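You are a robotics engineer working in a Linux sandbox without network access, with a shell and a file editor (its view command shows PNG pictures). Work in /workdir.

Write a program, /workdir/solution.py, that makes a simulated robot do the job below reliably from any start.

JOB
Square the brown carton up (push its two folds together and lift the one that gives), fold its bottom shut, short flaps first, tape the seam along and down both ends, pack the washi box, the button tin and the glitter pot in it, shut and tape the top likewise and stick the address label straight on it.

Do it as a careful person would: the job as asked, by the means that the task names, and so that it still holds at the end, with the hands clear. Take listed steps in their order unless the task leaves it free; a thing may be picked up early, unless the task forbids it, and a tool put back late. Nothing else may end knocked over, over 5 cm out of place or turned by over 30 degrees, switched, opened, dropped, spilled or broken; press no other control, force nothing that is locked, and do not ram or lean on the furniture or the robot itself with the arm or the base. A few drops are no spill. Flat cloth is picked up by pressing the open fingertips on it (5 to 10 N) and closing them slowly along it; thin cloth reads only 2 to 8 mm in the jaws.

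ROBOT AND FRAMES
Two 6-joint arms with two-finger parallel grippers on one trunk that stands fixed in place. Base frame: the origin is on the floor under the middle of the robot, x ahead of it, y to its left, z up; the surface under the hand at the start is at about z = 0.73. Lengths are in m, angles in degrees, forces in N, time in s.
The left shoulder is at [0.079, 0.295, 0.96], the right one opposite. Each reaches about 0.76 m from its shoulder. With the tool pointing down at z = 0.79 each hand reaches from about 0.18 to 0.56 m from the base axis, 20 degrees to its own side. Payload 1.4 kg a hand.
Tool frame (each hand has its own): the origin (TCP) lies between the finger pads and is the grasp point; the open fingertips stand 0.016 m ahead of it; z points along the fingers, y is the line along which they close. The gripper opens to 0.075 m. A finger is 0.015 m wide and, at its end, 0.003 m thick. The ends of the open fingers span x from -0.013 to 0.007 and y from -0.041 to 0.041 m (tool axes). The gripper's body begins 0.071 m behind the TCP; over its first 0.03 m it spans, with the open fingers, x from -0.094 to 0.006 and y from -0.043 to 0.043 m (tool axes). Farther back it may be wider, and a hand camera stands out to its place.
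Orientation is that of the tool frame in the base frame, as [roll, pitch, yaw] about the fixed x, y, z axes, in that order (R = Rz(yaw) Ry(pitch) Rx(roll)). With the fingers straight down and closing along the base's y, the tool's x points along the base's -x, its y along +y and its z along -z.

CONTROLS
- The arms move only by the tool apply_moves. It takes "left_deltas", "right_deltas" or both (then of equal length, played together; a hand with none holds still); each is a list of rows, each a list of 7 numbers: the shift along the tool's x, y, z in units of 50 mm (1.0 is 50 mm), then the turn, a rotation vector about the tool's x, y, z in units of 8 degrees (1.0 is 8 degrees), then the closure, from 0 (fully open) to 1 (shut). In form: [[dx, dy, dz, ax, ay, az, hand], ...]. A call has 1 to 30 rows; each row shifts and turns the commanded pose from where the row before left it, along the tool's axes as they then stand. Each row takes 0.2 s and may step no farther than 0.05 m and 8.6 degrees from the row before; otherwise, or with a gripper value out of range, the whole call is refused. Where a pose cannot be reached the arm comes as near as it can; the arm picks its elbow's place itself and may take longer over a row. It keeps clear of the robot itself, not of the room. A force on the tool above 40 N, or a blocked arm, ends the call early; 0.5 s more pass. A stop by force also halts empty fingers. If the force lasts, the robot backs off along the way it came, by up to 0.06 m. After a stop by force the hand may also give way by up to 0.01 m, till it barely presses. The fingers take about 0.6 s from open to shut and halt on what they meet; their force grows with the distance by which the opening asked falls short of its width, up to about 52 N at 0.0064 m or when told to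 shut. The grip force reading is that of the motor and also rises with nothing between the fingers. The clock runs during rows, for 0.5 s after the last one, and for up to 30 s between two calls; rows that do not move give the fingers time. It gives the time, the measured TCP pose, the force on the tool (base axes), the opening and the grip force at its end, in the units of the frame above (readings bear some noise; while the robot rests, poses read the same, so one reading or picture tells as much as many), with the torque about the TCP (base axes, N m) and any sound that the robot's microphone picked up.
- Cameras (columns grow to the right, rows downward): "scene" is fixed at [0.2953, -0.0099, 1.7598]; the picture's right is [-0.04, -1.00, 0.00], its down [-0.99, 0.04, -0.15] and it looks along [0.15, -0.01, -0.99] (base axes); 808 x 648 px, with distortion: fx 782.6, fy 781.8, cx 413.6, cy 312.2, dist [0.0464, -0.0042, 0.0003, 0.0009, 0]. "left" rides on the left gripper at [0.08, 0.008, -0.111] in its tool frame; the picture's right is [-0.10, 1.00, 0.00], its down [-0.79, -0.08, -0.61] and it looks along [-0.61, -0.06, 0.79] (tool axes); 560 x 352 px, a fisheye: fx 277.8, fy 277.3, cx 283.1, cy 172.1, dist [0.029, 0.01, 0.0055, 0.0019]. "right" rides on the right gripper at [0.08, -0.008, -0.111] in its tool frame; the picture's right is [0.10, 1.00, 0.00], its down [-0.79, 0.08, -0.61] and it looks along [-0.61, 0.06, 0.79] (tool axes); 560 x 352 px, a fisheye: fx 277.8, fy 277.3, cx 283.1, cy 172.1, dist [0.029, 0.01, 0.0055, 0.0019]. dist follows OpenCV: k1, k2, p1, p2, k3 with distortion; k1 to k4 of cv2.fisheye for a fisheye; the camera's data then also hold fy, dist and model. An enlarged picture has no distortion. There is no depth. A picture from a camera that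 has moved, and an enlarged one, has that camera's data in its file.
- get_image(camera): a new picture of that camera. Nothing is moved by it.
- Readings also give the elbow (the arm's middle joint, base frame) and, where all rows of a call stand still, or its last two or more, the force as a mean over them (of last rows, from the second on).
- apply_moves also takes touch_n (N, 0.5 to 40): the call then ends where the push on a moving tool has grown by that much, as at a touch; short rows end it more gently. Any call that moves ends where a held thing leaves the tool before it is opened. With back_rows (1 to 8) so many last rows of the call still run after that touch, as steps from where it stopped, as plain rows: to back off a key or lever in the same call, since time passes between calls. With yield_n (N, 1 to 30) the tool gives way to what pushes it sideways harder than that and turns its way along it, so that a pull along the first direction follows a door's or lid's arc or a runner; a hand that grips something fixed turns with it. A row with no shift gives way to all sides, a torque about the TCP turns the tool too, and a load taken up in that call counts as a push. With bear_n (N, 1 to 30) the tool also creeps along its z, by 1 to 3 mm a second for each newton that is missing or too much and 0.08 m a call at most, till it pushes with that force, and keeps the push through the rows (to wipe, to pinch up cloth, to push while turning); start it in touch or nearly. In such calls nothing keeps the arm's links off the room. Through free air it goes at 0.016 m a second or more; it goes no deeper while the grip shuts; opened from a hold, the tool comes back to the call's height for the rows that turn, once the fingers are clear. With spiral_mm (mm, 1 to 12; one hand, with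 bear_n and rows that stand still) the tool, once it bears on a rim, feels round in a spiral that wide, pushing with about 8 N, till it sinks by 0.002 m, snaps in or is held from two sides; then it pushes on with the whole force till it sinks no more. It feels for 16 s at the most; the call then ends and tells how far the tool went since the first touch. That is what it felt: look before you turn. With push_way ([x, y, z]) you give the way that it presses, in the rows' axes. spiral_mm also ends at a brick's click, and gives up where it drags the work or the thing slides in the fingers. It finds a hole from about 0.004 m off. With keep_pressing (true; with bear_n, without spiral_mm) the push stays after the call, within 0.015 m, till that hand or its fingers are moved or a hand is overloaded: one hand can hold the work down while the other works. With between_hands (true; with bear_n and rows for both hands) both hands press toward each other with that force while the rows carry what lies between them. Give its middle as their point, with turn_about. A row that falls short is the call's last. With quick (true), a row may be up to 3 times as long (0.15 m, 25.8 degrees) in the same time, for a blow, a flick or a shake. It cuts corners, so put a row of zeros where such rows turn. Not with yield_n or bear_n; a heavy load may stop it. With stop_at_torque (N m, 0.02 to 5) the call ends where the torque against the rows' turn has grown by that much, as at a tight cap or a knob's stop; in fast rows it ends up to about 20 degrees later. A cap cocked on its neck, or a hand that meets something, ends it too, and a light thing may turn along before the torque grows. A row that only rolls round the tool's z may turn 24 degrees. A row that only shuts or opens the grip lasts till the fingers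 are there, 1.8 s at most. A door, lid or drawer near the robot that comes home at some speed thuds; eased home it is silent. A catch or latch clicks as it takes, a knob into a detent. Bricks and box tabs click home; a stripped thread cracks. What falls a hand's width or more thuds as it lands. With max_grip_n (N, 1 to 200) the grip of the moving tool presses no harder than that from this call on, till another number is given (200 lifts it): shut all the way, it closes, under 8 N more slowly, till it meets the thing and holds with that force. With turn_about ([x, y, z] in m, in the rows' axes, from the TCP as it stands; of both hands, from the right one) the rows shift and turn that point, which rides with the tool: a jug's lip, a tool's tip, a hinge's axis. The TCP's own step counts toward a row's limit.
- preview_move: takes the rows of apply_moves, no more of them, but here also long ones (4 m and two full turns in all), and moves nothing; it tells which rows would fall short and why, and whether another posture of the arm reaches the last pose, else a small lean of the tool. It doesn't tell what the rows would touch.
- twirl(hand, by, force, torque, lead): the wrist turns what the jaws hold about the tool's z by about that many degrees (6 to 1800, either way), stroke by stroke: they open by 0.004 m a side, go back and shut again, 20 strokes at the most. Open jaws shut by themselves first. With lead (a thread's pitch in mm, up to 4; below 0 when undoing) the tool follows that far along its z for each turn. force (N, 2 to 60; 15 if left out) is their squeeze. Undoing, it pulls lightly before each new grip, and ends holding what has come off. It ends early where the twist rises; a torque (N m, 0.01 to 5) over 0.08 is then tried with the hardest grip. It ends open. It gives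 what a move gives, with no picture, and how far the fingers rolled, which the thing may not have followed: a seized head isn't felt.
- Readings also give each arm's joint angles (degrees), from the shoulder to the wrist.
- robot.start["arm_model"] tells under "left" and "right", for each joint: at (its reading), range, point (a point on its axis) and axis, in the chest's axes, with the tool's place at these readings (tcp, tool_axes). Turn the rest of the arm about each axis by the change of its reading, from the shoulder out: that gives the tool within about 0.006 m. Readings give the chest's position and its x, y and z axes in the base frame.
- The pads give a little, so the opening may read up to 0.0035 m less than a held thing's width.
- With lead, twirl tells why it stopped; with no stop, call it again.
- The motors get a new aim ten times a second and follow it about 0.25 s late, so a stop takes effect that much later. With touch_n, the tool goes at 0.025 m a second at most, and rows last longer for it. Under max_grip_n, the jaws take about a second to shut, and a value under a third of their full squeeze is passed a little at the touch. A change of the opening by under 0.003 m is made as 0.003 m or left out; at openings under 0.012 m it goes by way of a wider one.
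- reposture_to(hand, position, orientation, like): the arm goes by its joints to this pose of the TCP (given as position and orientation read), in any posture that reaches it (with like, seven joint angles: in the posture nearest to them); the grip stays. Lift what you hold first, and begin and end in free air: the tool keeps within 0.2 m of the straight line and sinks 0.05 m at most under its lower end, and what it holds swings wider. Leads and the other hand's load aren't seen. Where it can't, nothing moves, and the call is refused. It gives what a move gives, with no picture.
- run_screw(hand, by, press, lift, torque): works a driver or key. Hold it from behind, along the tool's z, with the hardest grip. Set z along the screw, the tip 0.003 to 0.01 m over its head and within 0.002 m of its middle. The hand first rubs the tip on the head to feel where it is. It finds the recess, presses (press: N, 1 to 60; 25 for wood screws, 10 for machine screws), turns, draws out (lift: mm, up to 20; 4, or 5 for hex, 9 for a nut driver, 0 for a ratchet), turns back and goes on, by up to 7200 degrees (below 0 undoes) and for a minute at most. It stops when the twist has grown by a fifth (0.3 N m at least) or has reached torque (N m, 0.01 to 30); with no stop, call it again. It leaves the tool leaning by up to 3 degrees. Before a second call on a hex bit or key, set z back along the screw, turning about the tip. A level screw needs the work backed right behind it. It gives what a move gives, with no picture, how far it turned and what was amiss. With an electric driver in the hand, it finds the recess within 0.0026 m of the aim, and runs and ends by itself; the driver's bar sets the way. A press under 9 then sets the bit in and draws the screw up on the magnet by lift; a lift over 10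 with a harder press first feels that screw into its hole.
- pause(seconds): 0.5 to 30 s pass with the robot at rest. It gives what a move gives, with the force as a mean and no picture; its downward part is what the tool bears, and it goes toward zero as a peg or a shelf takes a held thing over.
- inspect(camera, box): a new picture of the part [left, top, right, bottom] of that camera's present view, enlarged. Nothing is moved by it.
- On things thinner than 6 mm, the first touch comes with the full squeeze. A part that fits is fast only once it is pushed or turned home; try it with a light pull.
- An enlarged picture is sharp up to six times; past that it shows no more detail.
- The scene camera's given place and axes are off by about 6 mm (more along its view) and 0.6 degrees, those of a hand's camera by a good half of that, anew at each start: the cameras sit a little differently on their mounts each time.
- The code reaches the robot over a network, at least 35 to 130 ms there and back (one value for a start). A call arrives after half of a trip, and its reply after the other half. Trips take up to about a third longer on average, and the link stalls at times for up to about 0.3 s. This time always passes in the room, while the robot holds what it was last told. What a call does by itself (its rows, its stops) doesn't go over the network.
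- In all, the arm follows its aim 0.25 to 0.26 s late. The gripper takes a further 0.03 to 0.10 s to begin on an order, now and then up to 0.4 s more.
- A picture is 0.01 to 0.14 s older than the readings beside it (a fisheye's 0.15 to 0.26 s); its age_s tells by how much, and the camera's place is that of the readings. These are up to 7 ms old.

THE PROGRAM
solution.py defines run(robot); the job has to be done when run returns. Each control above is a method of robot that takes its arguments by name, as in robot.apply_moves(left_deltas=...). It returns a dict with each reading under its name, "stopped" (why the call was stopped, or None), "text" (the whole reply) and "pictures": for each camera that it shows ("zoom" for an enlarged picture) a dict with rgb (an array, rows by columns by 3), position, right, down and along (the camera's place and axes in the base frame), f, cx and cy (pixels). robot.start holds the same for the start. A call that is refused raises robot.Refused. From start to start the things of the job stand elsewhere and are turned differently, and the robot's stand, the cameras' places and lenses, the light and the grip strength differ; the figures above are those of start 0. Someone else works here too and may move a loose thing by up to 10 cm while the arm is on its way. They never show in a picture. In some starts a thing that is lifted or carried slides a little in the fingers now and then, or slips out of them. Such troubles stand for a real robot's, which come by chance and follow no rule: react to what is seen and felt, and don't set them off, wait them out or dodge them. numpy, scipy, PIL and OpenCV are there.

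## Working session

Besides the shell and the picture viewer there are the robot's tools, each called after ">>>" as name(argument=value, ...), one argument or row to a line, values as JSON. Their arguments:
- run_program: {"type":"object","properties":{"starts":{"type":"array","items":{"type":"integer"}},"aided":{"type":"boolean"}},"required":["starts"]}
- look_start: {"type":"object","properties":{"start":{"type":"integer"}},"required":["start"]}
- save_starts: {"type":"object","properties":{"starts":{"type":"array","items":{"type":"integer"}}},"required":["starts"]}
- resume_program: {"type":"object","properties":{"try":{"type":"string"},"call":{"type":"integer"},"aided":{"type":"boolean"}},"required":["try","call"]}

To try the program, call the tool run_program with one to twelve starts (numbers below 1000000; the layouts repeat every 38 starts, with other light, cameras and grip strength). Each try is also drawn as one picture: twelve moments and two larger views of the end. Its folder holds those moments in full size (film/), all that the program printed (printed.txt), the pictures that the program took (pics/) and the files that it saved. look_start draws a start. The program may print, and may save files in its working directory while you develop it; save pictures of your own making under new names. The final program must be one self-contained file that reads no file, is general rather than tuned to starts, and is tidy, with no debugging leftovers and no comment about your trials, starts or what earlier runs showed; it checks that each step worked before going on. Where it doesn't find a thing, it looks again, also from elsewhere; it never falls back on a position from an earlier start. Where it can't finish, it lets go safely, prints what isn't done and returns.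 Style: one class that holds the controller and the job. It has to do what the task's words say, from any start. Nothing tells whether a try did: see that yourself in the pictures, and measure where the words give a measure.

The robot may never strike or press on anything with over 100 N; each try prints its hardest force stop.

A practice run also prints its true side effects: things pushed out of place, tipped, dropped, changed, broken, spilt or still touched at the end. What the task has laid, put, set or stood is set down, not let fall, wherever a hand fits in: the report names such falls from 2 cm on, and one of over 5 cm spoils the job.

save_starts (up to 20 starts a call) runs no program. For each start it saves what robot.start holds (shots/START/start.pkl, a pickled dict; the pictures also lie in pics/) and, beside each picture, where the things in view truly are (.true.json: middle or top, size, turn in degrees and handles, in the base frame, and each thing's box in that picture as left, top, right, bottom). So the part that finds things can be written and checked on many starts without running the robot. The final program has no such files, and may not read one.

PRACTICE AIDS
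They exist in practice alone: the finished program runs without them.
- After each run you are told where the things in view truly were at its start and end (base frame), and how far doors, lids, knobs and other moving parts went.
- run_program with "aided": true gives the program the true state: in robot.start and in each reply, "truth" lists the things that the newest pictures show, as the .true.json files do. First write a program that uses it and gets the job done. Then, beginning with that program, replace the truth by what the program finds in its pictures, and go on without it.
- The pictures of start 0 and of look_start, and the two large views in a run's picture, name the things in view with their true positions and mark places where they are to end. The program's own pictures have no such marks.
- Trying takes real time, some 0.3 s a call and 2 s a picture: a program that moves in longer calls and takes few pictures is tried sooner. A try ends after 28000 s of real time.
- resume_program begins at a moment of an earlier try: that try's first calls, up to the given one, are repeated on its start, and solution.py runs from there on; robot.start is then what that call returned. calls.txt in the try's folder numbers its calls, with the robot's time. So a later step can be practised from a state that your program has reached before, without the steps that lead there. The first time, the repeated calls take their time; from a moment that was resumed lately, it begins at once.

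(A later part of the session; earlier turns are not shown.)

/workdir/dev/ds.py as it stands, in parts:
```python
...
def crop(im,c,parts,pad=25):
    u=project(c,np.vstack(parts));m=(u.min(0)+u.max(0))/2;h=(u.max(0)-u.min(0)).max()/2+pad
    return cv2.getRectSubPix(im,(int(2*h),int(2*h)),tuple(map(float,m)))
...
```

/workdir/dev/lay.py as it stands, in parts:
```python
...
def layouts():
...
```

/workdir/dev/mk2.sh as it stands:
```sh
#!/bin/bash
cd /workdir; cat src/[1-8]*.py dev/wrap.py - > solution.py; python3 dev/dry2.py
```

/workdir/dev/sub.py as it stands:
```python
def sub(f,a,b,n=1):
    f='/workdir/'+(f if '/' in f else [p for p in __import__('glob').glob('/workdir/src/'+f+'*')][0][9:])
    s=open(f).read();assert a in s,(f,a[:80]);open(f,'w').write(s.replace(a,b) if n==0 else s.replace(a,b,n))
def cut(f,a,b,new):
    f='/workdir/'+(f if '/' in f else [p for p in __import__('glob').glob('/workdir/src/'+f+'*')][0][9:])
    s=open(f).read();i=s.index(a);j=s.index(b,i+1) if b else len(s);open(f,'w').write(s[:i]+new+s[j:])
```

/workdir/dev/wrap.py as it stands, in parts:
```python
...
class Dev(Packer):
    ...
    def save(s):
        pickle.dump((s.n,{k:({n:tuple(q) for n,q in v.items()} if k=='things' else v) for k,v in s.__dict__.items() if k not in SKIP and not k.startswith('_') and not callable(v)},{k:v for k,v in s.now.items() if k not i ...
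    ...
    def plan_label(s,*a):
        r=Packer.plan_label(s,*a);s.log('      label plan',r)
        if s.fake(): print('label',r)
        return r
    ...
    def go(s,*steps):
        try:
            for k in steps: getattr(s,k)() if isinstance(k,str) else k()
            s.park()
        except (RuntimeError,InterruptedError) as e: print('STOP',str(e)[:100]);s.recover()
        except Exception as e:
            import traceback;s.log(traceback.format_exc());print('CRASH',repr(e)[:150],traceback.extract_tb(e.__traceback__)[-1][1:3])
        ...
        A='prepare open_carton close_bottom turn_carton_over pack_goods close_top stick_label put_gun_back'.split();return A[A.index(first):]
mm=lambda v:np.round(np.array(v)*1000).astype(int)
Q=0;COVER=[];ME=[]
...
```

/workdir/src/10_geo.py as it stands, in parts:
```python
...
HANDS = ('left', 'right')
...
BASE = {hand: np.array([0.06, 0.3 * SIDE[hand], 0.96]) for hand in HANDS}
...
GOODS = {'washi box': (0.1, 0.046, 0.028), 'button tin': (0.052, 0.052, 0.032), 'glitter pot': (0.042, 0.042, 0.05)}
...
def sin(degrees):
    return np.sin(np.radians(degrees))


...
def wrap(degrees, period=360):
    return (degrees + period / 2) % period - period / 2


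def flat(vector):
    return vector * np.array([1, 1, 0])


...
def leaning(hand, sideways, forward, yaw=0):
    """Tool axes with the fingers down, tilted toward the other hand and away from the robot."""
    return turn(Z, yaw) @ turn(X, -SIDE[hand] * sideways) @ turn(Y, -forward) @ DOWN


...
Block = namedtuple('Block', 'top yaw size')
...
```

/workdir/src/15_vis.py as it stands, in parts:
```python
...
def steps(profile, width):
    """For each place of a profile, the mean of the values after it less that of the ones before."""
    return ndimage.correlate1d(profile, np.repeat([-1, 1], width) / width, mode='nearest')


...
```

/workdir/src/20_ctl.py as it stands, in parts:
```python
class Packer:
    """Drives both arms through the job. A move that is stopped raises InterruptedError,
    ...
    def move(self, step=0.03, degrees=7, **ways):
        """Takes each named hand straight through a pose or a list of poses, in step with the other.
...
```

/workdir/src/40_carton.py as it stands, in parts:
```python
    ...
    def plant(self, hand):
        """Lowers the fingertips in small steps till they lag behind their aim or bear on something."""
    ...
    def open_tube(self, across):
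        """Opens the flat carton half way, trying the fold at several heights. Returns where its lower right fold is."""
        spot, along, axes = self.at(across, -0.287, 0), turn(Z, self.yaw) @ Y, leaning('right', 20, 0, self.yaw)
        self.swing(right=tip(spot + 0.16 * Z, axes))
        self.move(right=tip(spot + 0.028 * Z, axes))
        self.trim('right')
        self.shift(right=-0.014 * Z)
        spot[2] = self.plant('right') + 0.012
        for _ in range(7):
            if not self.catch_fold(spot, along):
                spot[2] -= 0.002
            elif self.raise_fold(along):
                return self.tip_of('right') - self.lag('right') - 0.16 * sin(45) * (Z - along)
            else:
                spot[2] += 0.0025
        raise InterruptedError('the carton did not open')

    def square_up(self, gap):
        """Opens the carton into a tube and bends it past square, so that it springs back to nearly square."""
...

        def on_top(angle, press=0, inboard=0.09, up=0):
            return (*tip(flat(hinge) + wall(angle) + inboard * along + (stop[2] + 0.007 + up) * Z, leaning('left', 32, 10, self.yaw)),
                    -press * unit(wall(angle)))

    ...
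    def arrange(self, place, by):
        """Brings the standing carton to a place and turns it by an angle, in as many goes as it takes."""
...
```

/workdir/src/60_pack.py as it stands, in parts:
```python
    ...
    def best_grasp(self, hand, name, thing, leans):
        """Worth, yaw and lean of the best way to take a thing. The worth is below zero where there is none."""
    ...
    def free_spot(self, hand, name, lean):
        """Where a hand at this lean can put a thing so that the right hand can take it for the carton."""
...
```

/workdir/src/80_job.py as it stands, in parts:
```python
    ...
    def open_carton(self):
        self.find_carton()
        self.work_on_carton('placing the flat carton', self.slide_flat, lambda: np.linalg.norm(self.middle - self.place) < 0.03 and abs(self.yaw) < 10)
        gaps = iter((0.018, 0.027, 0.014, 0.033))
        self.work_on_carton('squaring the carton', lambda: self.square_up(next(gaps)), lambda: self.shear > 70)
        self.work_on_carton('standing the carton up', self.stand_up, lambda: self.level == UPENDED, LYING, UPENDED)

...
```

```bash
cd /workdir && export OMP_NUM_THREADS=1 && cat > tmp/e.py <<'E'
exec(open('dev/sub.py').read())
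sub('40',"leaning('left', 32, 10, self.yaw)),\n                    -press","leaning('left', 34, 25, self.yaw)),\n                    -press")
sub('40',"inboard=0.09","inboard=0.11")
sub('80',"self.shear > 70","self.shear > 75")
sub('dev/wrap.py',"mm=lambda v:",'''def resume(robot,cases,cls=None):
    """cases: {(run, call): steps(b)}; picks the one whose time agrees with the start."""
    def off(k): return abs(float([l for l in open(f'/workdir/runs/{k[0]}/calls.txt') if l.split()[0]==str(k[1])][0].split()[1])-robot.start['clock'])
    import os
    k=list(cases)[int(os.environ.get('K',0))] if type(robot).__name__=='Fake' else min(cases,key=off)
    b=(cls or Dev)(robot,*k);v=cases[k];b.go(*(v.split() if isinstance(v,str) else v(b)))
mm=lambda v:''')
E
python3 tmp/e.py; head -3 runs/091_start9/calls.txt; cat > tmp/a.py <<'E'
def run(robot):
    resume(robot,{('091_start9',74):'open_carton fold',('091_start0',141):lambda b:['recover','find_carton',lambda:b.arrange(b.place,8-b.yaw),'fold_long_flaps','find_carton'],
     ('091_start9',102):lambda b:[lambda:b.move(0.01,right=(b.goal['right'][0]-0.06*Y-0.03*Z,b.goal['right'][1],0*Z)),'recover','find_carton',lambda:b.square_up(0.018),'find_carton']})
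E
sed -i 's/^        self.work_on_carton(.placing the flat carton., self.slide_flat.*/&/' src/80_job.py; S=9 dev/mk2.sh < tmp/a.py;  K=1 S=0 dev/mk2.sh < tmp/a.py;  K=2 S=9 dev/mk2.sh < tmp/a.py
```

```text
1 4.2 s apply_moves
2 4.2 s get_image
3 4.4 s inspect
eased call 56 right 8 [ 22.  56.  14. 101.  94. -69.] 1.033
eased call 62 left 6 [38. 57. 14. 79. 78. 44.] 1.044
dry ok 79 calls 144 s
eased call 14 right 4 [10. 59. 14. 78. 59. 18.] 1.026
dry ok 23 calls 48 s
dry ok 26 calls 49 s
```

>>> resume_program(
  try="091_start9",
  call=74,
  aided=true,
)

```text
start 9: the program ran to its end; ended at 312 s after 100 calls; force stops 0; side effects: none; picture: runs/093_start9/film.png
truly, at the start (base frame, m): brown carton middle [0.483, -0.172, 0.732], turned -89.0 degrees; washi box middle [0.441, 0.184, 0.75], turned -113.0 degrees; brown carton inside top [0.441, -0.172, 0.813], turned -89.0 degrees; button tin middle [0.536, 0.198, 0.752], turned -100.0 degrees; glitter pot middle [0.505, 0.113, 0.761], turned -110.0 degrees; address label middle [0.631, 0.116, 0.811], turned -110.0 degrees; brown carton left bottom flap middle [0.398, -0.142, 0.738], turned to 0.0 degrees (shut 90.0, open 0.0); brown carton front bottom flap middle [0.395, -0.172, 0.732], turned to 0.0 degrees (shut 90.0, open 0.0); brown carton left wall middle [0.483, -0.142, 0.738], turned to 2.0 degrees (shut 90.0, open 0.0); brown carton back bottom flap middle [0.396, -0.332, 0.741], turned to 0.0 degrees (shut 90.0, open 0.0); card mat middle [0.563, 0.14, 0.733], turned -110.0 degrees; brown carton left top flap middle [0.568, -0.141, 0.738], turned to 0.0 degrees (shut 90.0, open 0.0); brown carton back wall middle [0.485, -0.332, 0.741], turned to 178.0 degrees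 (shut 90.0, open 0.0); brown carton front top flap middle [0.572, -0.171, 0.732], turned to 0.0 degrees (shut 90.0, open 0.0); label feeder middle [0.655, 0.107, 0.773], turned -110.0 degrees; brown carton back top flap middle [0.574, -0.331, 0.741], turned to 0.0 degrees (shut 90.0, open 0.0)
truly, at the end (base frame, m): brown carton middle [0.415, -0.162, 0.859], turned -95.0 degrees; washi box middle [0.441, 0.184, 0.75], turned -113.0 degrees; brown carton inside top [0.496, -0.169, 0.901], turned -95.0 degrees; button tin middle [0.536, 0.198, 0.752], turned -100.0 degrees; glitter pot middle [0.505, 0.113, 0.761], turned -110.0 degrees; address label middle [0.631, 0.116, 0.811], turned -110.0 degrees
truly, parts that move: brown carton left bottom flap turns from 90 (shut) to 0 (open) degrees: 0 at the start, 0 to 124.8 on the way, 87.7 at the end; brown carton front bottom flap turns from 90 (shut) to 0 (open) degrees: 0 at the start, -0.1 to 90.3 on the way, 52.9 at the end; brown carton left wall turns from 90 (shut) to 0 (open) degrees: 2 at the start, 2 to 135 on the way, 89.4 at the end; brown carton back bottom flap turns from 90 (shut) to 0 (open) degrees: 0 at the start, -21.2 to 90.3 on the way, 52.6 at the end; brown carton left top flap turns from 90 (shut) to 0 (open) degrees: 0 at the start, 0 to 0 on the way, -0 at the end; brown carton back wall turns from 90 (shut) to 0 (open) degrees: 178 at the start, 45 to 178 on the way, 90.6 at the end; brown carton front top flap turns from 90 (shut) to 0 (open) degrees: 0 at the start, -3.7 to 1.8 on the way, -0.6 at the end; brown carton back top flap turns from 90 (shut) to 0 (open) degrees: 0 at the start, 0 to 7.2 on the way, 1.4 at the end
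```

>>> resume_program(
  try="091_start0",
  call=141,
  aided=true,
)

```text
start 0: the program ran to its end; ended at 332 s after 26 calls; force stops 0; side effects: none; picture: runs/094_start0/film.png
truly, at the start (base frame, m): brown carton middle [0.472, -0.069, 0.732], turned -83.0 degrees; washi box middle [0.386, 0.161, 0.75], turned -55.0 degrees; brown carton inside top [0.43, -0.075, 0.813], turned -83.0 degrees; button tin middle [0.426, 0.249, 0.752], turned -42.0 degrees; glitter pot middle [0.481, 0.178, 0.761], turned -52.0 degrees; address label middle [0.546, 0.285, 0.811], turned -52.0 degrees; brown carton left bottom flap middle [0.384, -0.05, 0.738], turned to 0.0 degrees (shut 90.0, open 0.0); brown carton front bottom flap middle [0.384, -0.081, 0.732], turned to 0.0 degrees (shut 90.0, open 0.0); brown carton left wall middle [0.468, -0.04, 0.738], turned to 2.0 degrees (shut 90.0, open 0.0); card mat middle [0.489, 0.241, 0.733], turned -52.0 degrees; brown carton back bottom flap middle [0.404, -0.239, 0.741], turned to 0.0 degrees (shut 90.0, open 0.0); brown carton back wall middle [0.492, -0.228, 0.741], turned to 178.0 degrees (shut 90.0, open 0.0); label feeder middle [0.566, 0.301, 0.773], turned -52.0 degrees; brown carton left top flap middle [0.553, -0.029, 0.738], turned to 0.0 degrees (shut 90.0, open 0.0); brown carton front top flap middle [0.56, -0.058, 0.732], turned to 0.0 degrees (shut 90.0, open 0.0); brown carton back top flap middle [0.581, -0.217, 0.741], turned to 0.0 degrees (shut 90.0, open 0.0)
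truly, at the end (base frame, m): brown carton middle [0.4, -0.162, 0.859], turned -82.0 degrees; washi box middle [0.386, 0.161, 0.75], turned -55.0 degrees; brown carton inside top [0.48, -0.151, 0.901], turned -82.0 degrees; button tin middle [0.426, 0.249, 0.752], turned -42.0 degrees; glitter pot middle [0.481, 0.178, 0.761], turned -52.0 degrees; address label middle [0.546, 0.285, 0.811], turned -52.0 degrees; card mat middle [0.489, 0.241, 0.733], turned -52.0 degrees; label feeder middle [0.566, 0.301, 0.773], turned -52.0 degrees; brown carton left wall middle [0.465, -0.039, 0.859], turned to 90.7 degrees (shut 90.0, open 0.0); brown carton left bottom flap middle [0.471, -0.079, 0.905], turned to 87.9 degrees (shut 90.0, open 0.0)
truly, parts that move: brown carton left bottom flap turns from 90 (shut) to 0 (open) degrees: 0 at the start, 0 to 90 on the way, 87.9 at the end; brown carton front bottom flap turns from 90 (shut) to 0 (open) degrees: 0 at the start, 0 to 90.3 on the way, 52.8 at the end; brown carton left wall turns from 90 (shut) to 0 (open) degrees: 2 at the start, 2 to 92.2 on the way, 90.7 at the end; brown carton back bottom flap turns from 90 (shut) to 0 (open) degrees: 0 at the start, 0 to 90.3 on the way, 52.7 at the end; brown carton back wall turns from 90 (shut) to 0 (open) degrees: 178 at the start, 87.8 to 178 on the way, 89.3 at the end; brown carton left top flap turns from 90 (shut) to 0 (open) degrees: 0 at the start, 0 to 0 on the way, 0 at the end; brown carton front top flap turns from 90 (shut) to 0 (open) degrees: 0 at the start, -1 to 12.1 on the way, 1.4 at the end; brown carton back top flap turns from 90 (shut) to 0 (open) degrees: 0 at the start, -3.8 to 3.7 on the way, 1.9 at the end
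```

>>> resume_program(
  try="091_start9",
  call=102,
  aided=true,
)

```text
start 9: the program ran to its end; ended at 229 s after 49 calls; force stops 0; side effects: none; picture: runs/095_start9/film.png
truly, at the start (base frame, m): brown carton middle [0.483, -0.172, 0.732], turned -89.0 degrees; washi box middle [0.441, 0.184, 0.75], turned -113.0 degrees; brown carton inside top [0.441, -0.172, 0.813], turned -89.0 degrees; button tin middle [0.536, 0.198, 0.752], turned -100.0 degrees; glitter pot middle [0.505, 0.113, 0.761], turned -110.0 degrees; address label middle [0.631, 0.116, 0.811], turned -110.0 degrees; brown carton left bottom flap middle [0.398, -0.142, 0.738], turned to 0.0 degrees (shut 90.0, open 0.0); brown carton front bottom flap middle [0.395, -0.172, 0.732], turned to 0.0 degrees (shut 90.0, open 0.0); brown carton left wall middle [0.483, -0.142, 0.738], turned to 2.0 degrees (shut 90.0, open 0.0); brown carton back bottom flap middle [0.396, -0.332, 0.741], turned to 0.0 degrees (shut 90.0, open 0.0); card mat middle [0.563, 0.14, 0.733], turned -110.0 degrees; brown carton left top flap middle [0.568, -0.141, 0.738], turned to 0.0 degrees (shut 90.0, open 0.0); brown carton back wall middle [0.485, -0.332, 0.741], turned to 178.0 degrees (shut 90.0, open 0.0); brown carton front top flap middle [0.572, -0.171, 0.732], turned to 0.0 degrees (shut 90.0, open 0.0); label feeder middle [0.655, 0.107, 0.773], turned -110.0 degrees; brown carton back top flap middle [0.574, -0.331, 0.741], turned to 0.0 degrees (shut 90.0, open 0.0)
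truly, at the end (base frame, m): brown carton middle [0.477, -0.072, 0.732], turned -90.0 degrees; washi box middle [0.441, 0.184, 0.75], turned -113.0 degrees; brown carton inside top [0.435, -0.073, 0.813], turned -90.0 degrees; button tin middle [0.536, 0.198, 0.752], turned -100.0 degrees; glitter pot middle [0.506, 0.113, 0.761], turned -110.0 degrees; address label middle [0.631, 0.116, 0.811], turned -110.0 degrees; brown carton left bottom flap middle [0.392, -0.021, 0.789], turned to 0.1 degrees (shut 90.0, open 0.0)
truly, parts that move: brown carton left bottom flap turns from 90 (shut) to 0 (open) degrees: 0 at the start, 0 to 0.1 on the way, 0.1 at the end; brown carton front bottom flap turns from 90 (shut) to 0 (open) degrees: 0 at the start, 0 to 0.3 on the way, 0.3 at the end; brown carton left wall turns from 90 (shut) to 0 (open) degrees: 2 at the start, 2 to 95.8 on the way, 42.5 at the end; brown carton back bottom flap turns from 90 (shut) to 0 (open) degrees: 0 at the start, 0 to 0.1 on the way, 0.1 at the end; brown carton left top flap turns from 90 (shut) to 0 (open) degrees: 0 at the start, -1.2 to 0 on the way, -1.2 at the end; brown carton back wall turns from 90 (shut) to 0 (open) degrees: 178 at the start, 84.2 to 178 on the way, 137.5 at the end; brown carton front top flap turns from 90 (shut) to 0 (open) degrees: 0 at the start, 0 to 0.7 on the way, 0.3 at the end; brown carton back top flap turns from 90 (shut) to 0 (open) degrees: 0 at the start, 0 to 0.4 on the way, 0.4 at the end
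```

```bash
cd /workdir && dev/sm 093_start9 "square_up|raise_f|stand_up|^ (carton|wall)" 110 | head -36; echo; dev/sm 094_start0 "repos|fold_long|^ (carton|wall)" 200 | cut -c1-200 | grep -v " l \["; echo;  dev/sm 095_start9 "square_up|raise_f|stand_up|^ (carton|wall)" 110
```

```text
 carton L [478 -173] 1 7 [0 0 0 0] err [-3 -3] -0.4
 wall 2 B [0,0,0,0] T [0,0,0,0] [0.439,-0.17,0.813] -89.0 0
 wall 2 B [0,0,0,0] T [0,0,0,0] [0.439,-0.171,0.813] -89.0 0
 wall 2 B [0,0,0,0] T [0,0,0,0] [0.44,-0.171,0.813] -89.0 0
 wall 2 B [0,0,0,0] T [0,0,0,0] [0.439,-0.17,0.813] -90.0 0
 carton L [477 -172] 0 7 [0 0 0 0] err [-4 -3] 0.4
 wall 2 B [0,0,0,0] T [0,0,0,0] [0.44,-0.156,0.814] -90.0 0
127 176 raise_fol:mo l [476 -47 730] e [-2 -2 6] [-2 1 -1] F [-7 11 8] o 0 m 55 
127 176 raise_fol:mo r [487 -384 844] e [7 -4 -3] [-1 -1 0] F [8 -5 0] o 0 m 7 
 wall 44 B [0,0,0,0] T [0,0,0,0] [0.442,-0.157,0.814] -88.0 0
128 178 square_up:mo r [478 -257 893] e [-1 -3 -1] [-1 0 0] F [6 -2 7] o 0 m 21 
 wall 96 B [0,0,0,0] T [0,0,0,0] [0.44,-0.159,0.815] -90.0 1
129 182 square_up:mo l [483 -146 932] e [4 -3 6] [-2 -2 -1] F [-5 4 -1] o 0 m 40 
 wall 95 B [0,0,0,0] T [0,0,0,0] [0.44,-0.158,0.813] -90.0 0
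130 184 square_up:mo l [474 -143 894] e [-5 0 -3] [0 1 -1] F [-5 6 16] o 0 m 51 
 wall 93 B [0,0,0,0] T [0,0,0,0] [0.44,-0.158,0.813] -90.0 0
131 187 square_up:mo l [480 -53 851] e [3 -9 1] [-2 0 0] F [4 -3 1] o 0 m 73 
131 187 square_up:mo r [480 -167 846] e [1 -12 -2] [-3 0 0] F [2 -4 6] o 0 m 39 
 wall 135 B [0,0,0,0] T [0,0,0,0] [0.441,-0.165,0.813] -91.0 0
133 205 square_up:mo l [480 -156 898] e [2 -4 1] [-1 -1 -1] F [-5 5 2] o 0 m 44 
133 205 square_up:mo r [485 -269 892] e [6 -7 -2] [-3 -1 -1] F [-6 2 -1] o 0 m 19 
 wall 95 B [0,0,0,0] T [0,0,0,0] [0.441,-0.164,0.813] -91.0 0
134 206 square_up:mo l [485 -163 953] e [6 -6 6] [-2 -2 0] F [-6 6 -2] o 0 m 24 
134 206 square_up:mo r [485 -277 945] e [6 -4 1] [-2 -1 -1] F [-7 3 0] o 0 m 6 
 wall 93 B [0,0,0,0] T [0,0,0,0] [0.441,-0.164,0.813] -91.0 0
 carton L [482 -167] -1 94 [0 0 0 0] err [-1 -2] 0.3
138 216 stand_up:sw r [334 -155 992] e [-2 0 -4] [1 1 0] F [0 0 2] o 75 m 35 
139 218 stand_up:mo r [333 -157 896] e [-3 -2 -5] [-1 2 0] F [0 1 1] o 75 m 20 
140 219 stand_up:tr r [337 -152 901] e [1 2 -1] [1 0 0] F [-2 -1 3] o 75 m 20 
141 220 stand_up:mo r [401 -159 898] e [0 -4 2] [0 -1 -1] F [-3 -2 2] o 75 m 26 
142 225 stand_up:gr r [409 -156 912] e [8 -1 16] [1 -4 -1] F [1 2 4] o 4 m 26 
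 wall 92 B [0,0,0,-21] T [0,0,0,0] [0.446,-0.162,0.814] -92.0 0
143 232 stand_up:mo r [525 -168 962] e [-17 1 18] [1 -1 -1] F [-7 -3 -2] o 3 m 6 
 wall 88 B [0,0,0,-2] T [0,0,0,0] [0.447,-0.159,0.912] -92.0 80
144 233 stand_up:mo r [545 -170 949] e [3 0 5] [1 -2 -1] F [-6 -2 -1] o 3 m 5 
 wall 88 B [0,0,0,4] T [0,0,0,0] [0.464,-0.159,0.906] -91.0 86

142 reposture_to clock: 273.4 left_position: [0.2734, 0.2881, 1.0544] left_orientation: [-179.4, 35.4, 177.7] left_contact_force: [1.0, -1.6, 2.1] left_moment: [-0.04,
143 reposture_to clock: 274.3 left_position: [0.2726, 0.288, 1.0541] left_orientation: [-179.4, 35.2, 177.6] left_contact_force: [1.1, -0.5, -0.3] left_moment: [-0.01,
 carton B [424 -140] -14 93 [90 90 90 18] err [-3 2] -0.0
 wall 91 B [86,88,53,18] T [0,0,2,-1] [0.427,-0.142,0.901] -104.0 90
 wall 91 B [86,88,52,18] T [0,0,-1,2] [0.432,-0.144,0.901] -104.0 90
 wall 91 B [86,88,51,18] T [0,0,-1,1] [0.47,-0.15,0.901] -81.0 90
 carton B [467 -147] 10 90 [90 90 50 18] err [-3 2] 0.7
155 303 fold_long:sw r [547 -107 1039] e [1 -3 2] [0 -1 0] F [-8 0 -4] o 0 m 9 
156 304 fold_long:mo r [560 -102 960] e [-4 -1 -5] [0 2 -1] F [6 1 1] o 0 m 22 
157 308 fold_long:mo r [550 -102 969] e [1 0 2] [0 0 0] F [-8 0 -2] o 0 m 34 
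 wall 92 B [90,90,90,18] T [0,0,10,2] [0.475,-0.15,0.901] -82.0 90
158 309 fold_long:mo r [532 -106 962] e [1 0 -3] [0 0 0] F [10 0 1] o 0 m 37 
 wall 92 B [90,90,90,30] T [0,0,8,2] [0.477,-0.15,0.901] -82.0 90
159 310 fold_long:mo r [518 -107 955] e [6 2 -1] [0 -1 0] F [11 2 3] o 0 m 34 
 wall 92 B [90,90,90,40] T [0,0,11,0] [0.473,-0.151,0.9] -82.0 90
160 311 fold_long:mo r [508 -109 948] e [7 2 2] [0 -2 -1] F [-1 1 1] o 0 m 31 
 wall 92 B [90,90,90,48] T [0,0,12,0] [0.471,-0.151,0.9] -82.0 89
161 312 fold_long:mo r [489 -109 934] e [-5 3 -1] [0 2 0] F [-3 0 3] o 0 m 29 
 wall 92 B [90,90,90,68] T [0,0,12,0] [0.47,-0.151,0.9] -82.0 89
162 314 fold_long:mo r [483 -112 920] e [-6 1 -2] [0 2 -1] F [-3 0 4] o 0 m 30 
 wall 92 B [90,90,90,81] T [0,0,11,1] [0.472,-0.151,0.9] -82.0 90
163 314 fold_long:mo r [486 -111 906] e [-2 2 1] [0 1 -1] F [-5 -1 10] o 0 m 30 
 wall 92 B [90,90,90,90] T [0,0,9,4] [0.476,-0.151,0.901] -82.0 90
165 326 fold_long:mo r [505 -109 1006] e [-4 0 -4] [0 1 1] F [0 0 -2] o 0 m 31 
 wall 91 B [88,88,53,53] T [0,0,1,2] [0.48,-0.151,0.901] -82.0 90
 carton B [477 -148] 8 89 [88 88 52 52] err [-3 2] 0.4

 wall 8 B [0,0,0,0] T [0,0,0,0] [0.442,-0.161,0.813] -88.0 0
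 wall 8 B [0,0,0,0] T [0,0,0,0] [0.442,-0.164,0.813] -88.0 0
 carton L [481 -166] 2 12 [0 0 0 0] err [-3 -3] -0.2
 wall 7 B [0,0,0,0] T [0,0,0,0] [0.443,-0.152,0.813] -88.0 0
141 194 raise_fol:mo l [478 -43 730] e [1 -5 6] [-2 0 -1] F [-8 11 10] o 0 m 64 
141 194 raise_fol:mo r [498 -373 846] e [7 2 -1] [1 -1 0] F [1 -4 -1] o 0 m 8 
 wall 47 B [0,0,0,0] T [0,0,0,0] [0.447,-0.154,0.817] -87.0 2
142 197 square_up:mo r [487 -259 885] e [1 -12 -8] [-4 0 1] F [7 -2 1] o 0 m 19 
 wall 62 B [0,0,0,0] T [0,0,0,0] [0.445,-0.118,0.852] -88.0 23
143 200 square_up:mo l [486 -145 932] e [4 -8 6] [-2 -2 -1] F [-6 4 -1] o 0 m 42 heard:thud
 wall 38 B [0,0,0,0] T [-1,0,1,0] [0.435,-0.046,0.843] -89.0 17
144 202 square_up:mo l [477 -140 889] e [-6 -3 -7] [0 1 -1] F [0 0 9] o 0 m 53 
 wall 33 B [0,0,0,0] T [-1,0,0,0] [0.435,-0.043,0.844] -89.0 19
145 205 square_up:mo l [500 -69 891] e [20 -31 41] [-10 -6 0] F [-2 3 16] o 0 m 72 
145 205 square_up:mo r [488 -175 841] e [5 -27 -7] [-7 -1 0] F [0 -7 4] o 0 m 37 
 wall 96 B [0,0,0,0] T [-1,0,0,0] [0.436,-0.076,0.813] -89.0 0
147 223 square_up:mo l [484 -148 893] e [1 -2 -3] [0 -1 -1] F [-5 6 -1] o 0 m 47 
147 223 square_up:mo r [492 -262 892] e [6 -6 -2] [-3 -1 -1] F [-7 1 -1] o 0 m 17 
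 wall 42 B [0,0,0,0] T [-1,0,0,0] [0.435,-0.073,0.813] -90.0 0
148 224 square_up:mo l [489 -158 952] e [6 -7 5] [-2 -2 0] F [-6 6 -2] o 0 m 26 
148 224 square_up:mo r [494 -269 946] e [7 -3 2] [-2 -2 -1] F [-7 2 -2] o 0 m 4 
 carton L [475 -73] 1 43 [0 0 0 0] err [-2 -1] 0.6
```

```bash
cd /workdir && export OMP_NUM_THREADS=1 && cat > tmp/e.py <<'E'
exec(open('dev/sub.py').read())
sub('40',"spot[2] = self.plant('right') + 0.012\n        for _ in range(7):","spot[2] = self.plant('right') + 0.012 + 0.16 * sin(self.shear - 5) * (self.shear > 9)\n        for _ in range(10):")
E
python3 tmp/e.py; tail -3 runs/095_start9/calls.txt; cat > tmp/a.py <<'E'
def run(robot):
    resume(robot,{('095_start9',149):lambda b:['find_carton',lambda:b.square_up(0.014),'find_carton']})
E
S=9 dev/mk2.sh < tmp/a.py; python3 - <<'E'
from PIL import Image
import glob
ims=[Image.open(f'/workdir/runs/{r}/film.png').crop((70,600,570,1000)) for r in('087_start31','087_start26','085_start0')]
W=Image.new('RGB',(1500,400))
for k,i in enumerate(ims): W.paste(i,(500*k,0))
W.save('/workdir/tmp/m.png')
E
dev/sm 087_start31 "label|LABEL|peel|lay_l" 130 | tail -32
```

```text
149 228.7 s apply_moves
150 228.8 s inspect
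151 229.2 s inspect
dry ok 21 calls 39 s
 label [522 75] -175 0.57 err [14 10 0] 0.0
 label [507 65] -175 0.57 err [-1 0 0] 0.0
 label [517 74] -174 0.55 err [-2 -1 0] 0.4
 label [517 74] -173 0.59 err [-2 -1 0] 0.5
 label [517 73] -173 0.65 err [-2 -2 0] 0.7
 label [517 73] -173 0.7 err [-2 -2 0] 0.7
 label plan ('left', (0, 0, 1), 20, ([0.47, -0.21, 0.73]), (195.6368255032993), -1)
 label [517 73] -174 0.7 err [-2 -2 0] 0.4
661 1264 peel_labe:mo l [522 128 822] e [13 -26 11] [-6 -3 -2] F [-3 0 2] o 40 m 18 
662 1264 peel_labe:tr l [516 147 814] e [8 -7 3] [-3 -1 0] F [2 1 -1] o 40 m 23 
663 1265 peel_labe:tr l [506 152 807] e [-2 -2 -4] [0 0 0] F [3 0 -2] o 40 m 25 
664 1267 peel_labe:mo l [507 115 811] e [-5 0 0] [0 0 -1] F [5 2 -3] o 40 m 26 
665 1268 peel_labe:gr l [507 113 819] e [-5 -1 8] [-2 0 -1] F [1 2 1] o 0 m 26 
666 1271 peel_labe:mo l [503 144 907] e [-7 10 -4] [0 0 0] F [1 0 -3] o 0 m 26 
668 1275 lay_label:mo l [511 -200 942] e [-7 -16 47] [-6 -3 -2] F [-5 4 2] o 0 m 41 
669 1276 lay_label:tr l [521 -192 911] e [3 -8 16] [-3 -1 0] F [-4 4 2] o 0 m 43 
670 1278 lay_label:mo l [523 -182 860] e [10 -15 16] [-3 -2 0] F [-6 4 1] o 0 m 37 
 LABEL (([19, -8]), (-0.5)) 0.79 true [20 -8 9] 0.4 12
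672 1280 lay_label:mo l [504 -173 852] e [10 -13 8] [-2 -1 0] F [7 -3 -1] o 0 m 53 
 LABEL (([-1, 1]), (0.3)) 0.75 true [1 1 5] 1.4 2
676 1286 lay_label:tr r [536 -241 874] e [3 -1 -1] [0 -1 0] F [6 -1 0] o 0 m 25 
677 1288 lay_label:mo r [534 -242 833] e [1 -2 -2] [-1 0 0] F [5 -1 12] o 0 m 33 
678 1290 lay_label:gr l [504 -173 851] e [10 -13 7] [-2 -1 0] F [1 1 0] o 11 m 53 
679 1291 lay_label:sh l [493 -131 853] e [10 -10 -3] [-1 0 1] F [6 -3 -3] o 11 m 56 
680 1292 lay_label:sh l [484 -97 933] e [9 -5 -3] [-2 -2 1] F [5 -2 0] o 11 m 55 
```

View /workdir/tmp/m.png

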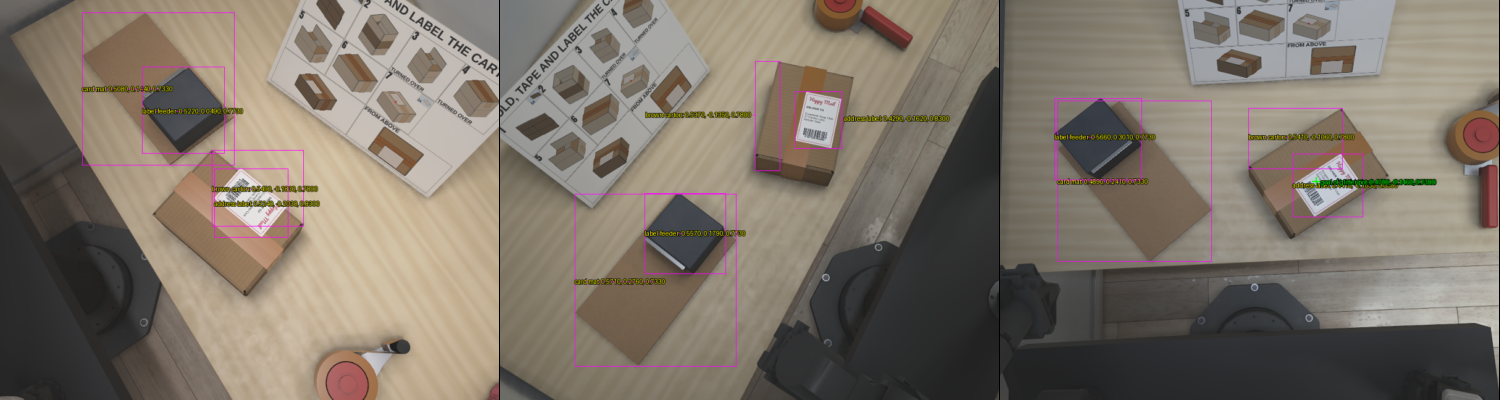

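>>> resume_program(
  try="095_start9",
  call=149,
  aided=true,
)

```text
start 9: the program ran to its end; ended at 283 s after 25 calls; force stops 0; side effects: none; picture: runs/096_start9/film.png
truly, at the start (base frame, m): brown carton middle [0.483, -0.172, 0.732], turned -89.0 degrees; washi box middle [0.441, 0.184, 0.75], turned -113.0 degrees; brown carton inside top [0.441, -0.172, 0.813], turned -89.0 degrees; button tin middle [0.536, 0.198, 0.752], turned -100.0 degrees; glitter pot middle [0.505, 0.113, 0.761], turned -110.0 degrees; address label middle [0.631, 0.116, 0.811], turned -110.0 degrees; brown carton left bottom flap middle [0.398, -0.142, 0.738], turned to 0.0 degrees (shut 90.0, open 0.0); brown carton front bottom flap middle [0.395, -0.172, 0.732], turned to 0.0 degrees (shut 90.0, open 0.0); brown carton left wall middle [0.483, -0.142, 0.738], turned to 2.0 degrees (shut 90.0, open 0.0); brown carton back bottom flap middle [0.396, -0.332, 0.741], turned to 0.0 degrees (shut 90.0, open 0.0); card mat middle [0.563, 0.14, 0.733], turned -110.0 degrees; brown carton left top flap middle [0.568, -0.141, 0.738], turned to 0.0 degrees (shut 90.0, open 0.0); brown carton back wall middle [0.485, -0.332, 0.741], turned to 178.0 degrees (shut 90.0, open 0.0); brown carton front top flap middle [0.572, -0.171, 0.732], turned to 0.0 degrees (shut 90.0, open 0.0); label feeder middle [0.655, 0.107, 0.773], turned -110.0 degrees; brown carton back top flap middle [0.574, -0.331, 0.741], turned to 0.0 degrees (shut 90.0, open 0.0)
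truly, at the end (base frame, m): brown carton middle [0.462, -0.067, 0.732], turned -101.0 degrees; washi box middle [0.442, 0.185, 0.75], turned -112.0 degrees; brown carton inside top [0.421, -0.06, 0.813], turned -101.0 degrees; button tin middle [0.537, 0.2, 0.752], turned -99.0 degrees; glitter pot middle [0.507, 0.115, 0.761], turned -109.0 degrees; address label middle [0.633, 0.12, 0.811], turned -110.0 degrees; brown carton left bottom flap middle [0.4, 0.06, 0.814], turned to 1.3 degrees (shut 90.0, open 0.0); brown carton back bottom flap middle [0.376, -0.045, 0.895], turned to 0.1 degrees (shut 90.0, open 0.0); brown carton left wall middle [0.484, 0.045, 0.814], turned to 92.1 degrees (shut 90.0, open 0.0); brown carton back wall middle [0.463, -0.061, 0.895], turned to 87.9 degrees (shut 90.0, open 0.0)
truly, parts that move: brown carton left bottom flap turns from 90 (shut) to 0 (open) degrees: 0 at the start, 0 to 2.1 on the way, 1.3 at the end; brown carton front bottom flap turns from 90 (shut) to 0 (open) degrees: 0 at the start, 0 to 4.3 on the way, 1.3 at the end; brown carton left wall turns from 90 (shut) to 0 (open) degrees: 2 at the start, 2 to 135 on the way, 92.1 at the end; brown carton back bottom flap turns from 90 (shut) to 0 (open) degrees: 0 at the start, 0 to 0.1 on the way, 0.1 at the end; brown carton left top flap turns from 90 (shut) to 0 (open) degrees: 0 at the start, -1.2 to 1.3 on the way, 1.3 at the end; brown carton back wall turns from 90 (shut) to 0 (open) degrees: 178 at the start, 45 to 178 on the way, 87.9 at the end; brown carton front top flap turns from 90 (shut) to 0 (open) degrees: 0 at the start, 0 to 0.7 on the way, 0.4 at the end; brown carton back top flap turns from 90 (shut) to 0 (open) degrees: 0 at the start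, -4.9 to 0.4 on the way, -1.3 at the end
```

```bash
cd /workdir && export OMP_NUM_THREADS=1 && dev/sm 096_start9 "square_up|^ (carton|wall)" 110; cat dev/lay.py; python3 - <<'E'
from PIL import Image, ImageDraw
S=[3,4,23,27,28,34,35,24]
W=Image.new('RGB',(1600,640))
for k,s in enumerate(S):
    i=Image.open(f'/workdir/shots/{s}/pics/000_scene.png').convert('RGB').resize((400,320));ImageDraw.Draw(i).text((3,3),str(s),fill=(255,255,0));W.paste(i,(k%4*400,k//4*320))
W.save('/workdir/tmp/m.png')
E
```

```text
 carton L [474 -74] 1 43 [0 0 0 0] err [-3 -2] 0.9
 wall 42 B [0,0,0,0] T [-1,0,0,0] [0.435,-0.073,0.813] -90.0 0
164 245 square_up:sw r [454 -357 891] e [0 -3 1] [-1 0 -1] F [-6 2 0] o 0 m 17 
165 248 square_up:mo r [452 -261 856] e [0 5 -2] [2 0 0] F [1 -1 -3] o 0 m 30 
 wall 60 B [0,0,0,0] T [-1,0,0,0] [0.435,-0.072,0.814] -90.0 0
166 251 square_up:mo r [449 -176 872] e [-2 -9 -9] [-2 0 1] F [2 -1 0] o 0 m 35 
 wall 91 B [0,0,0,0] T [-1,0,0,0] [0.431,-0.065,0.815] -92.0 1
167 254 square_up:mo l [452 -63 931] e [3 -6 5] [-2 -2 -1] F [-5 3 0] o 0 m 68 
 wall 87 B [0,0,0,0] T [-1,0,0,0] [0.425,-0.053,0.814] -96.0 0
168 256 square_up:mo l [443 -61 894] e [-6 -4 -2] [-1 1 -1] F [-4 4 12] o 0 m 71 
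 wall 84 B [0,0,0,0] T [-1,0,0,0] [0.425,-0.053,0.813] -96.0 0
169 259 square_up:mo l [448 37 852] e [0 -5 2] [-1 0 0] F [1 0 4] o 0 m 61 
169 259 square_up:mo r [439 -89 830] e [-10 -21 -5] [-5 2 0] F [-6 -8 9] o 0 m 50 
 wall 135 B [2,-1,4,0] T [-1,0,0,-5] [0.409,-0.064,0.814] -102.0 4
171 277 square_up:mo l [448 -70 898] e [-1 -5 1] [-2 -1 -1] F [-5 3 1] o 0 m 70 
171 277 square_up:mo r [452 -181 874] e [1 -5 -8] [-2 0 -1] F [0 0 -2] o 0 m 35 
 wall 92 B [1,-1,1,0] T [1,0,0,-1] [0.421,-0.06,0.814] -101.0 0
172 279 square_up:mo l [457 -76 947] e [7 -5 0] [-1 -2 0] F [0 0 -3] o 0 m 63 
172 279 square_up:mo r [456 -188 928] e [5 -1 -4] [-1 0 0] F [1 0 -3] o 0 m 23 
 wall 92 B [1,-1,1,0] T [1,0,0,-1] [0.421,-0.06,0.813] -101.0 0
 carton L [459 -68] -10 93 [0 0 0 0] err [-3 -1] 0.7
exec(open('/workdir/dev/ds.py').read())
def layouts():
    p='/workdir/tmp/layouts.pkl'
    if not os.path.exists(p):
        L={}
        for s in range(58):
            c,T,_=shot(s)
            if 'address label' not in T or s%38 in L: continue
            e,w,l=find_room(c);t=T['address label'];L[s%38]=dict(edge=e,wall=tuple(w),leaflet=tuple(l),label=(np.r_[t['centre'][:2],LABEL_HEIGHT],t['yaw']))
        pickle.dump(L,open(p,'wb'))
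    for s,d in sorted(pickle.load(open(p,'rb')).items()):
        m,y=d['label'];R=turn(Z,y);T={'wall':Block(*d['wall']),'leaflet':Block(*d['leaflet']),'feeder':Block(m+0.014*R@Y,y,(0.12,0.142,0.075))}
        for n,o,a in(('washi box',(0,-.202,0),-3),('button tin',(-.045,-.116,0),0),('glitter pot',(.045,-.117,0),0)): T[n]=Block(np.r_[(m+R@o)[:2],MAT+GOODS[n][2]],y+a,GOODS[n])
        nearest=min(T[n].top[1]-np.hypot(*T[n].size[:2])/2 for n in(*GOODS,'feeder'));front=np.array([d['edge'],np.clip(nearest-0.19,-0.21,-0.15),TABLE])
        d['place']=np.r_[np.clip(min(max(d['edge']+.15,.435),d['edge']+distance(front,T['leaflet'])-0.2),0.405,0.47),front[1:]];d['things']=T
        yield s,d
```

View /workdir/tmp/m.png

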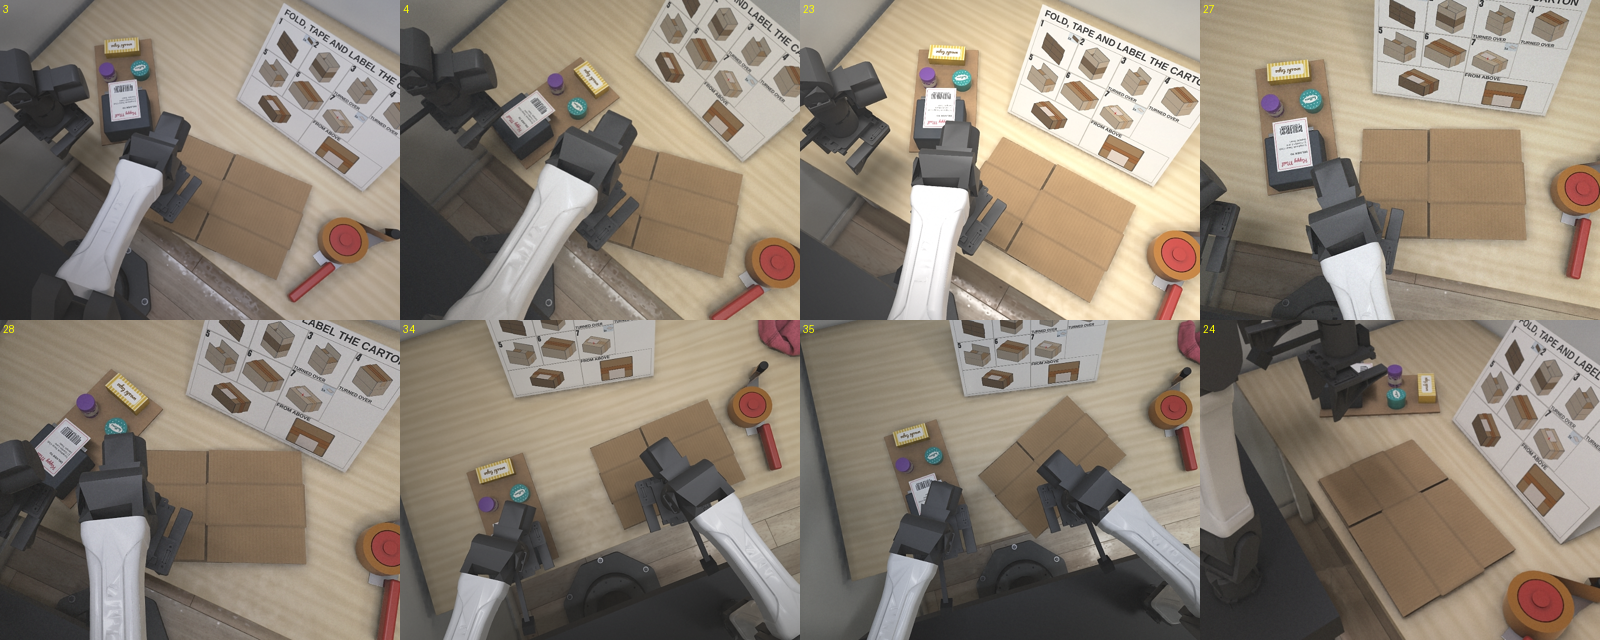

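```bash
cd /workdir && export OMP_NUM_THREADS=1 && cat > tmp/t.py <<'E'
exec(open('/workdir/dev/lay.py').read())
from multiprocessing import Pool
def one(a):
    s,d=a
    p=Packer.__new__(Packer);p.things=dict(d['things']);p.place=d['place'];p.yaw=15;p.edge=d['edge']
    p.things['carton']=Block(np.array([p.place[0],-0.34,.907]),0,(.177,.237,.1))
    o=f"{s:2d} e{d['edge']*1000:.0f} w{(d['wall'][0][1]-.1)*1000:.0f} L{np.round(d['label'][0][:2]*1000).astype(int)} {d['label'][1]:4.0f} "
    for n in GOODS:
        t=p.things[n];(w,y,l),h=max((p.best_grasp(h,n,t,range(20,45,6)),h) for h in HANDS)
        o+=f"| {np.linalg.norm(flat(t.top-BASE['left']))*1000:.0f} {h[0]}{w:3.0f} {l} "
        if w>0 and p.free_spot(h,n,l)[0] is None: o+='NOSPOT'
        del p.things[n]
    try: r=p.plan_label(*d['label']);o+=f"| {r[0][0]} {tuple(map(int,r[1]))} t{r[2]} y{r[3][1]:.2f} {wrap(r[4]-15,180):.0f}"
    except RuntimeError: o+='| NONE'
    return o
print('\n'.join(Pool(2).map(one,list(layouts()))))
E
python3 tmp/t.py
```

```text
multiprocessing.pool.RemoteTraceback: 
"""
Traceback (most recent call last):
  File "/workdir/tmp/t.py", line 5, in one
    p=Packer.__new__(Packer);p.things=dict(d['things']);p.place=d['place'];p.yaw=15;p.edge=d['edge']
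      ^^^^^^
NameError: name 'Packer' is not defined
"""

The above exception was the direct cause of the following exception:

Traceback (most recent call last):
  File "/workdir/tmp/t.py", line 16, in <module>
    print('\n'.join(Pool(2).map(one,list(layouts()))))
                    ~~~~~~~~~~~^^^^^^^^^^^^^^^^^^^^^
NameError: name 'Packer' is not defined
```

```bash
cd /workdir && export OMP_NUM_THREADS=1 && sed -i "1a import glob;exec(''.join(open(f).read() for f in sorted(glob.glob('/workdir/src/[2-8]*.py'))))" dev/lay.py && python3 tmp/t.py && cp tmp/t.py dev/reach.py
```

```text
 0 e312 w484 L[546 285]  -52 | 355 l  8 20 | 370 l 14 26 | 439 l 17 20 | l (0, 0, -1) t10 y-0.15 15
 1 e216 w472 L[319 230]   68 | 469 l 13 20 | 383 l 12 26 | 391 l 17 20 | r (-40, 0, -1) t30 y-0.15 0
 2 e344 w400 L[647 137]  -77 | 442 r 12 26 | 486 l 15 26 | 536 l 17 26 | l (0, 0, -1) t10 y-0.15 15
 3 e364 w380 L[539  91]  135 | 625 l -1 38 | 614 l  6 38 | 538 l 17 20 | l (40, 0, 1) t50 y-0.20 0
 4 e364 w408 L[474  78]   81 | 664 r-72 44 | 594 r  6 38 | 571 l 16 32 | NONE
 5 e192 w370 L[473 190]  -53 | 342 r 13 20 | 327 r 15 26 | 409 l 17 20 | l (0, 0, -1) t20 y-0.18 15
 6 e344 w420 L[475 270]    4 | 488 l  8 20 | 406 r 13 44 | 490 l 17 20 | r (-10, 0, -1) t20 y-0.18 -30
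 7 e308 w392 L[540 172]  -25 | 502 r  8 20 | 445 r 14 26 | 535 r 16 32 | l (-20, 0, -1) t20 y-0.25 15
 8 e340 w452 L[595 188] -101 | 345 l 13 20 | 432 l 15 26 | 433 l 17 26 | r (0, 0, -1) t0 y-0.15 -45
 9 e340 w380 L[631 116] -110 | 398 l 13 20 | 488 l 14 26 | 483 l 17 20 | l (0, 0, -1) t20 y-0.17 15
10 e296 w532 L[574 350]    5 | 553 l  8 20 | 484 l 13 44 | 572 l  9 44 | l (-30, 0, -1) t20 y-0.15 30
11 e256 w516 L[380 276]   38 | 481 l  8 20 | 384 r 13 44 | 437 l 17 20 | r (-20, 0, -1) t10 y-0.15 -30
12 e240 w370 L[511  52] -170 | 419 l 13 20 | 492 l 14 26 | 411 l 17 20 | l (20, 0, 1) t20 y-0.21 0
13 e260 w404 L[628 153]  -67 | 444 r 13 20 | 469 l 14 26 | 532 l 17 26 | l (0, 0, -1) t10 y-0.25 15
14 e356 w396 L[636 144]  -76 | 432 r 12 26 | 474 l 14 26 | 525 l 17 20 | l (0, 0, -1) t10 y-0.15 15
15 e236 w420 L[658 143]  -78 | 447 r 12 32 | 495 l 15 26 | 542 l 17 26 | l (0, 0, -1) t10 y-0.15 15
16 e196 w424 L[549 184]  -97 | 303 l 13 20 | 384 l 14 26 | 395 l 17 20 | r (0, 0, -1) t0 y-0.15 -45
17 e252 w408 L[505 196]  -70 | 308 r 13 20 | 336 l 14 32 | 397 l 17 20 | l (0, 0, -1) t10 y-0.15 15
18 e296 w444 L[553 124] -159 | 421 l 13 20 | 496 l 14 26 | 417 l 17 20 | l (0, 0, 1) t20 y-0.17 0
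19 e344 w376 L[539  79] -154 | 392 l 13 20 | 479 l 14 32 | 410 l 17 20 | l (0, 0, -1) t10 y-0.21 15
20 e252 w436 L[470 107] -170 | 375 l 13 20 | 440 l 14 26 | 356 l 17 20 | l (0, 0, 1) t20 y-0.19 0
21 e204 w370 L[328  70]  113 | 478 l 13 20 | 453 r 13 26 | 386 l 17 20 | l (50, 0, 1) t30 y-0.21 0
22 e356 w476 L[765 175] -105 | 515 l 13 20 | 607 l 13 44 | 597 l 16 32 | l (0, 0, -1) t10 y-0.15 15
23 e288 w380 L[570  70]  120 | 697 l-74 44 | 667 l -4 44 | 604 l 13 38 | l (60, 0, 1) t60 y-0.21 -15
24 e260 w412 L[497 155]   60 | 660 r-35 44 | 569 l 12 26 | 584 l 13 38 | r (-70, 24, -1) t30 y-0.19 15
25 e304 w424 L[572 155] -131 | 360 l 13 20 | 455 l 14 32 | 407 l 17 20 | l (0, 0, -1) t20 y-0.15 15
26 e300 w536 L[561 205]  172 | 539 l 13 20 | 562 l 11 44 | 473 l 17 20 | l (30, 0, 1) t20 y-0.15 0
27 e304 w370 L[521  69]  110 | 671 l-67 44 | 630 l  3 44 | 575 l 14 32 | l (70, 0, 1) t50 y-0.21 -30
28 e300 w440 L[464 156]   74 | 631 r-64 44 | 549 l 12 26 | 545 l 17 26 | NONE
29 e256 w420 L[471 117] -165 | 359 l 13 20 | 429 l 14 32 | 347 l 17 20 | l (30, 0, 1) t20 y-0.18 0
30 e308 w500 L[436 217]  111 | 565 l -3 44 | 507 l 13 26 | 469 l 17 20 | l (60, 0, 1) t60 y-0.15 -15
31 e316 w380 L[508  65] -175 | 432 l 13 20 | 496 l 14 26 | 412 l 17 20 | l (0, 0, 1) t30 y-0.21 0
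32 e268 w416 L[577 124] -165 | 465 l 13 20 | 533 l 13 26 | 449 l 17 20 | l (30, 0, 1) t20 y-0.17 0
33 e352 w492 L[498 177]  120 | 613 l-19 44 | 571 l  6 32 | 517 l 17 20 | l (60, 0, 1) t50 y-0.15 -15
34 e308 w376 L[413 150]   90 | 575 l-33 44 | 508 l 13 26 | 482 l 17 20 | NONE
35 e160 w428 L[470 194]   94 | 618 l-81 38 | 548 l 12 26 | 526 l 17 20 | NONE
36 e256 w448 L[542 204]  -92 | 294 r 12 26 | 371 l 14 32 | 388 l 17 20 | r (0, 0, -1) t0 y-0.15 -45
37 e200 w556 L[493 374]  -12 | 410 l  8 20 | 366 l 14 26 | 455 l 17 20 | l (-10, 0, -1) t20 y-0.15 15
```

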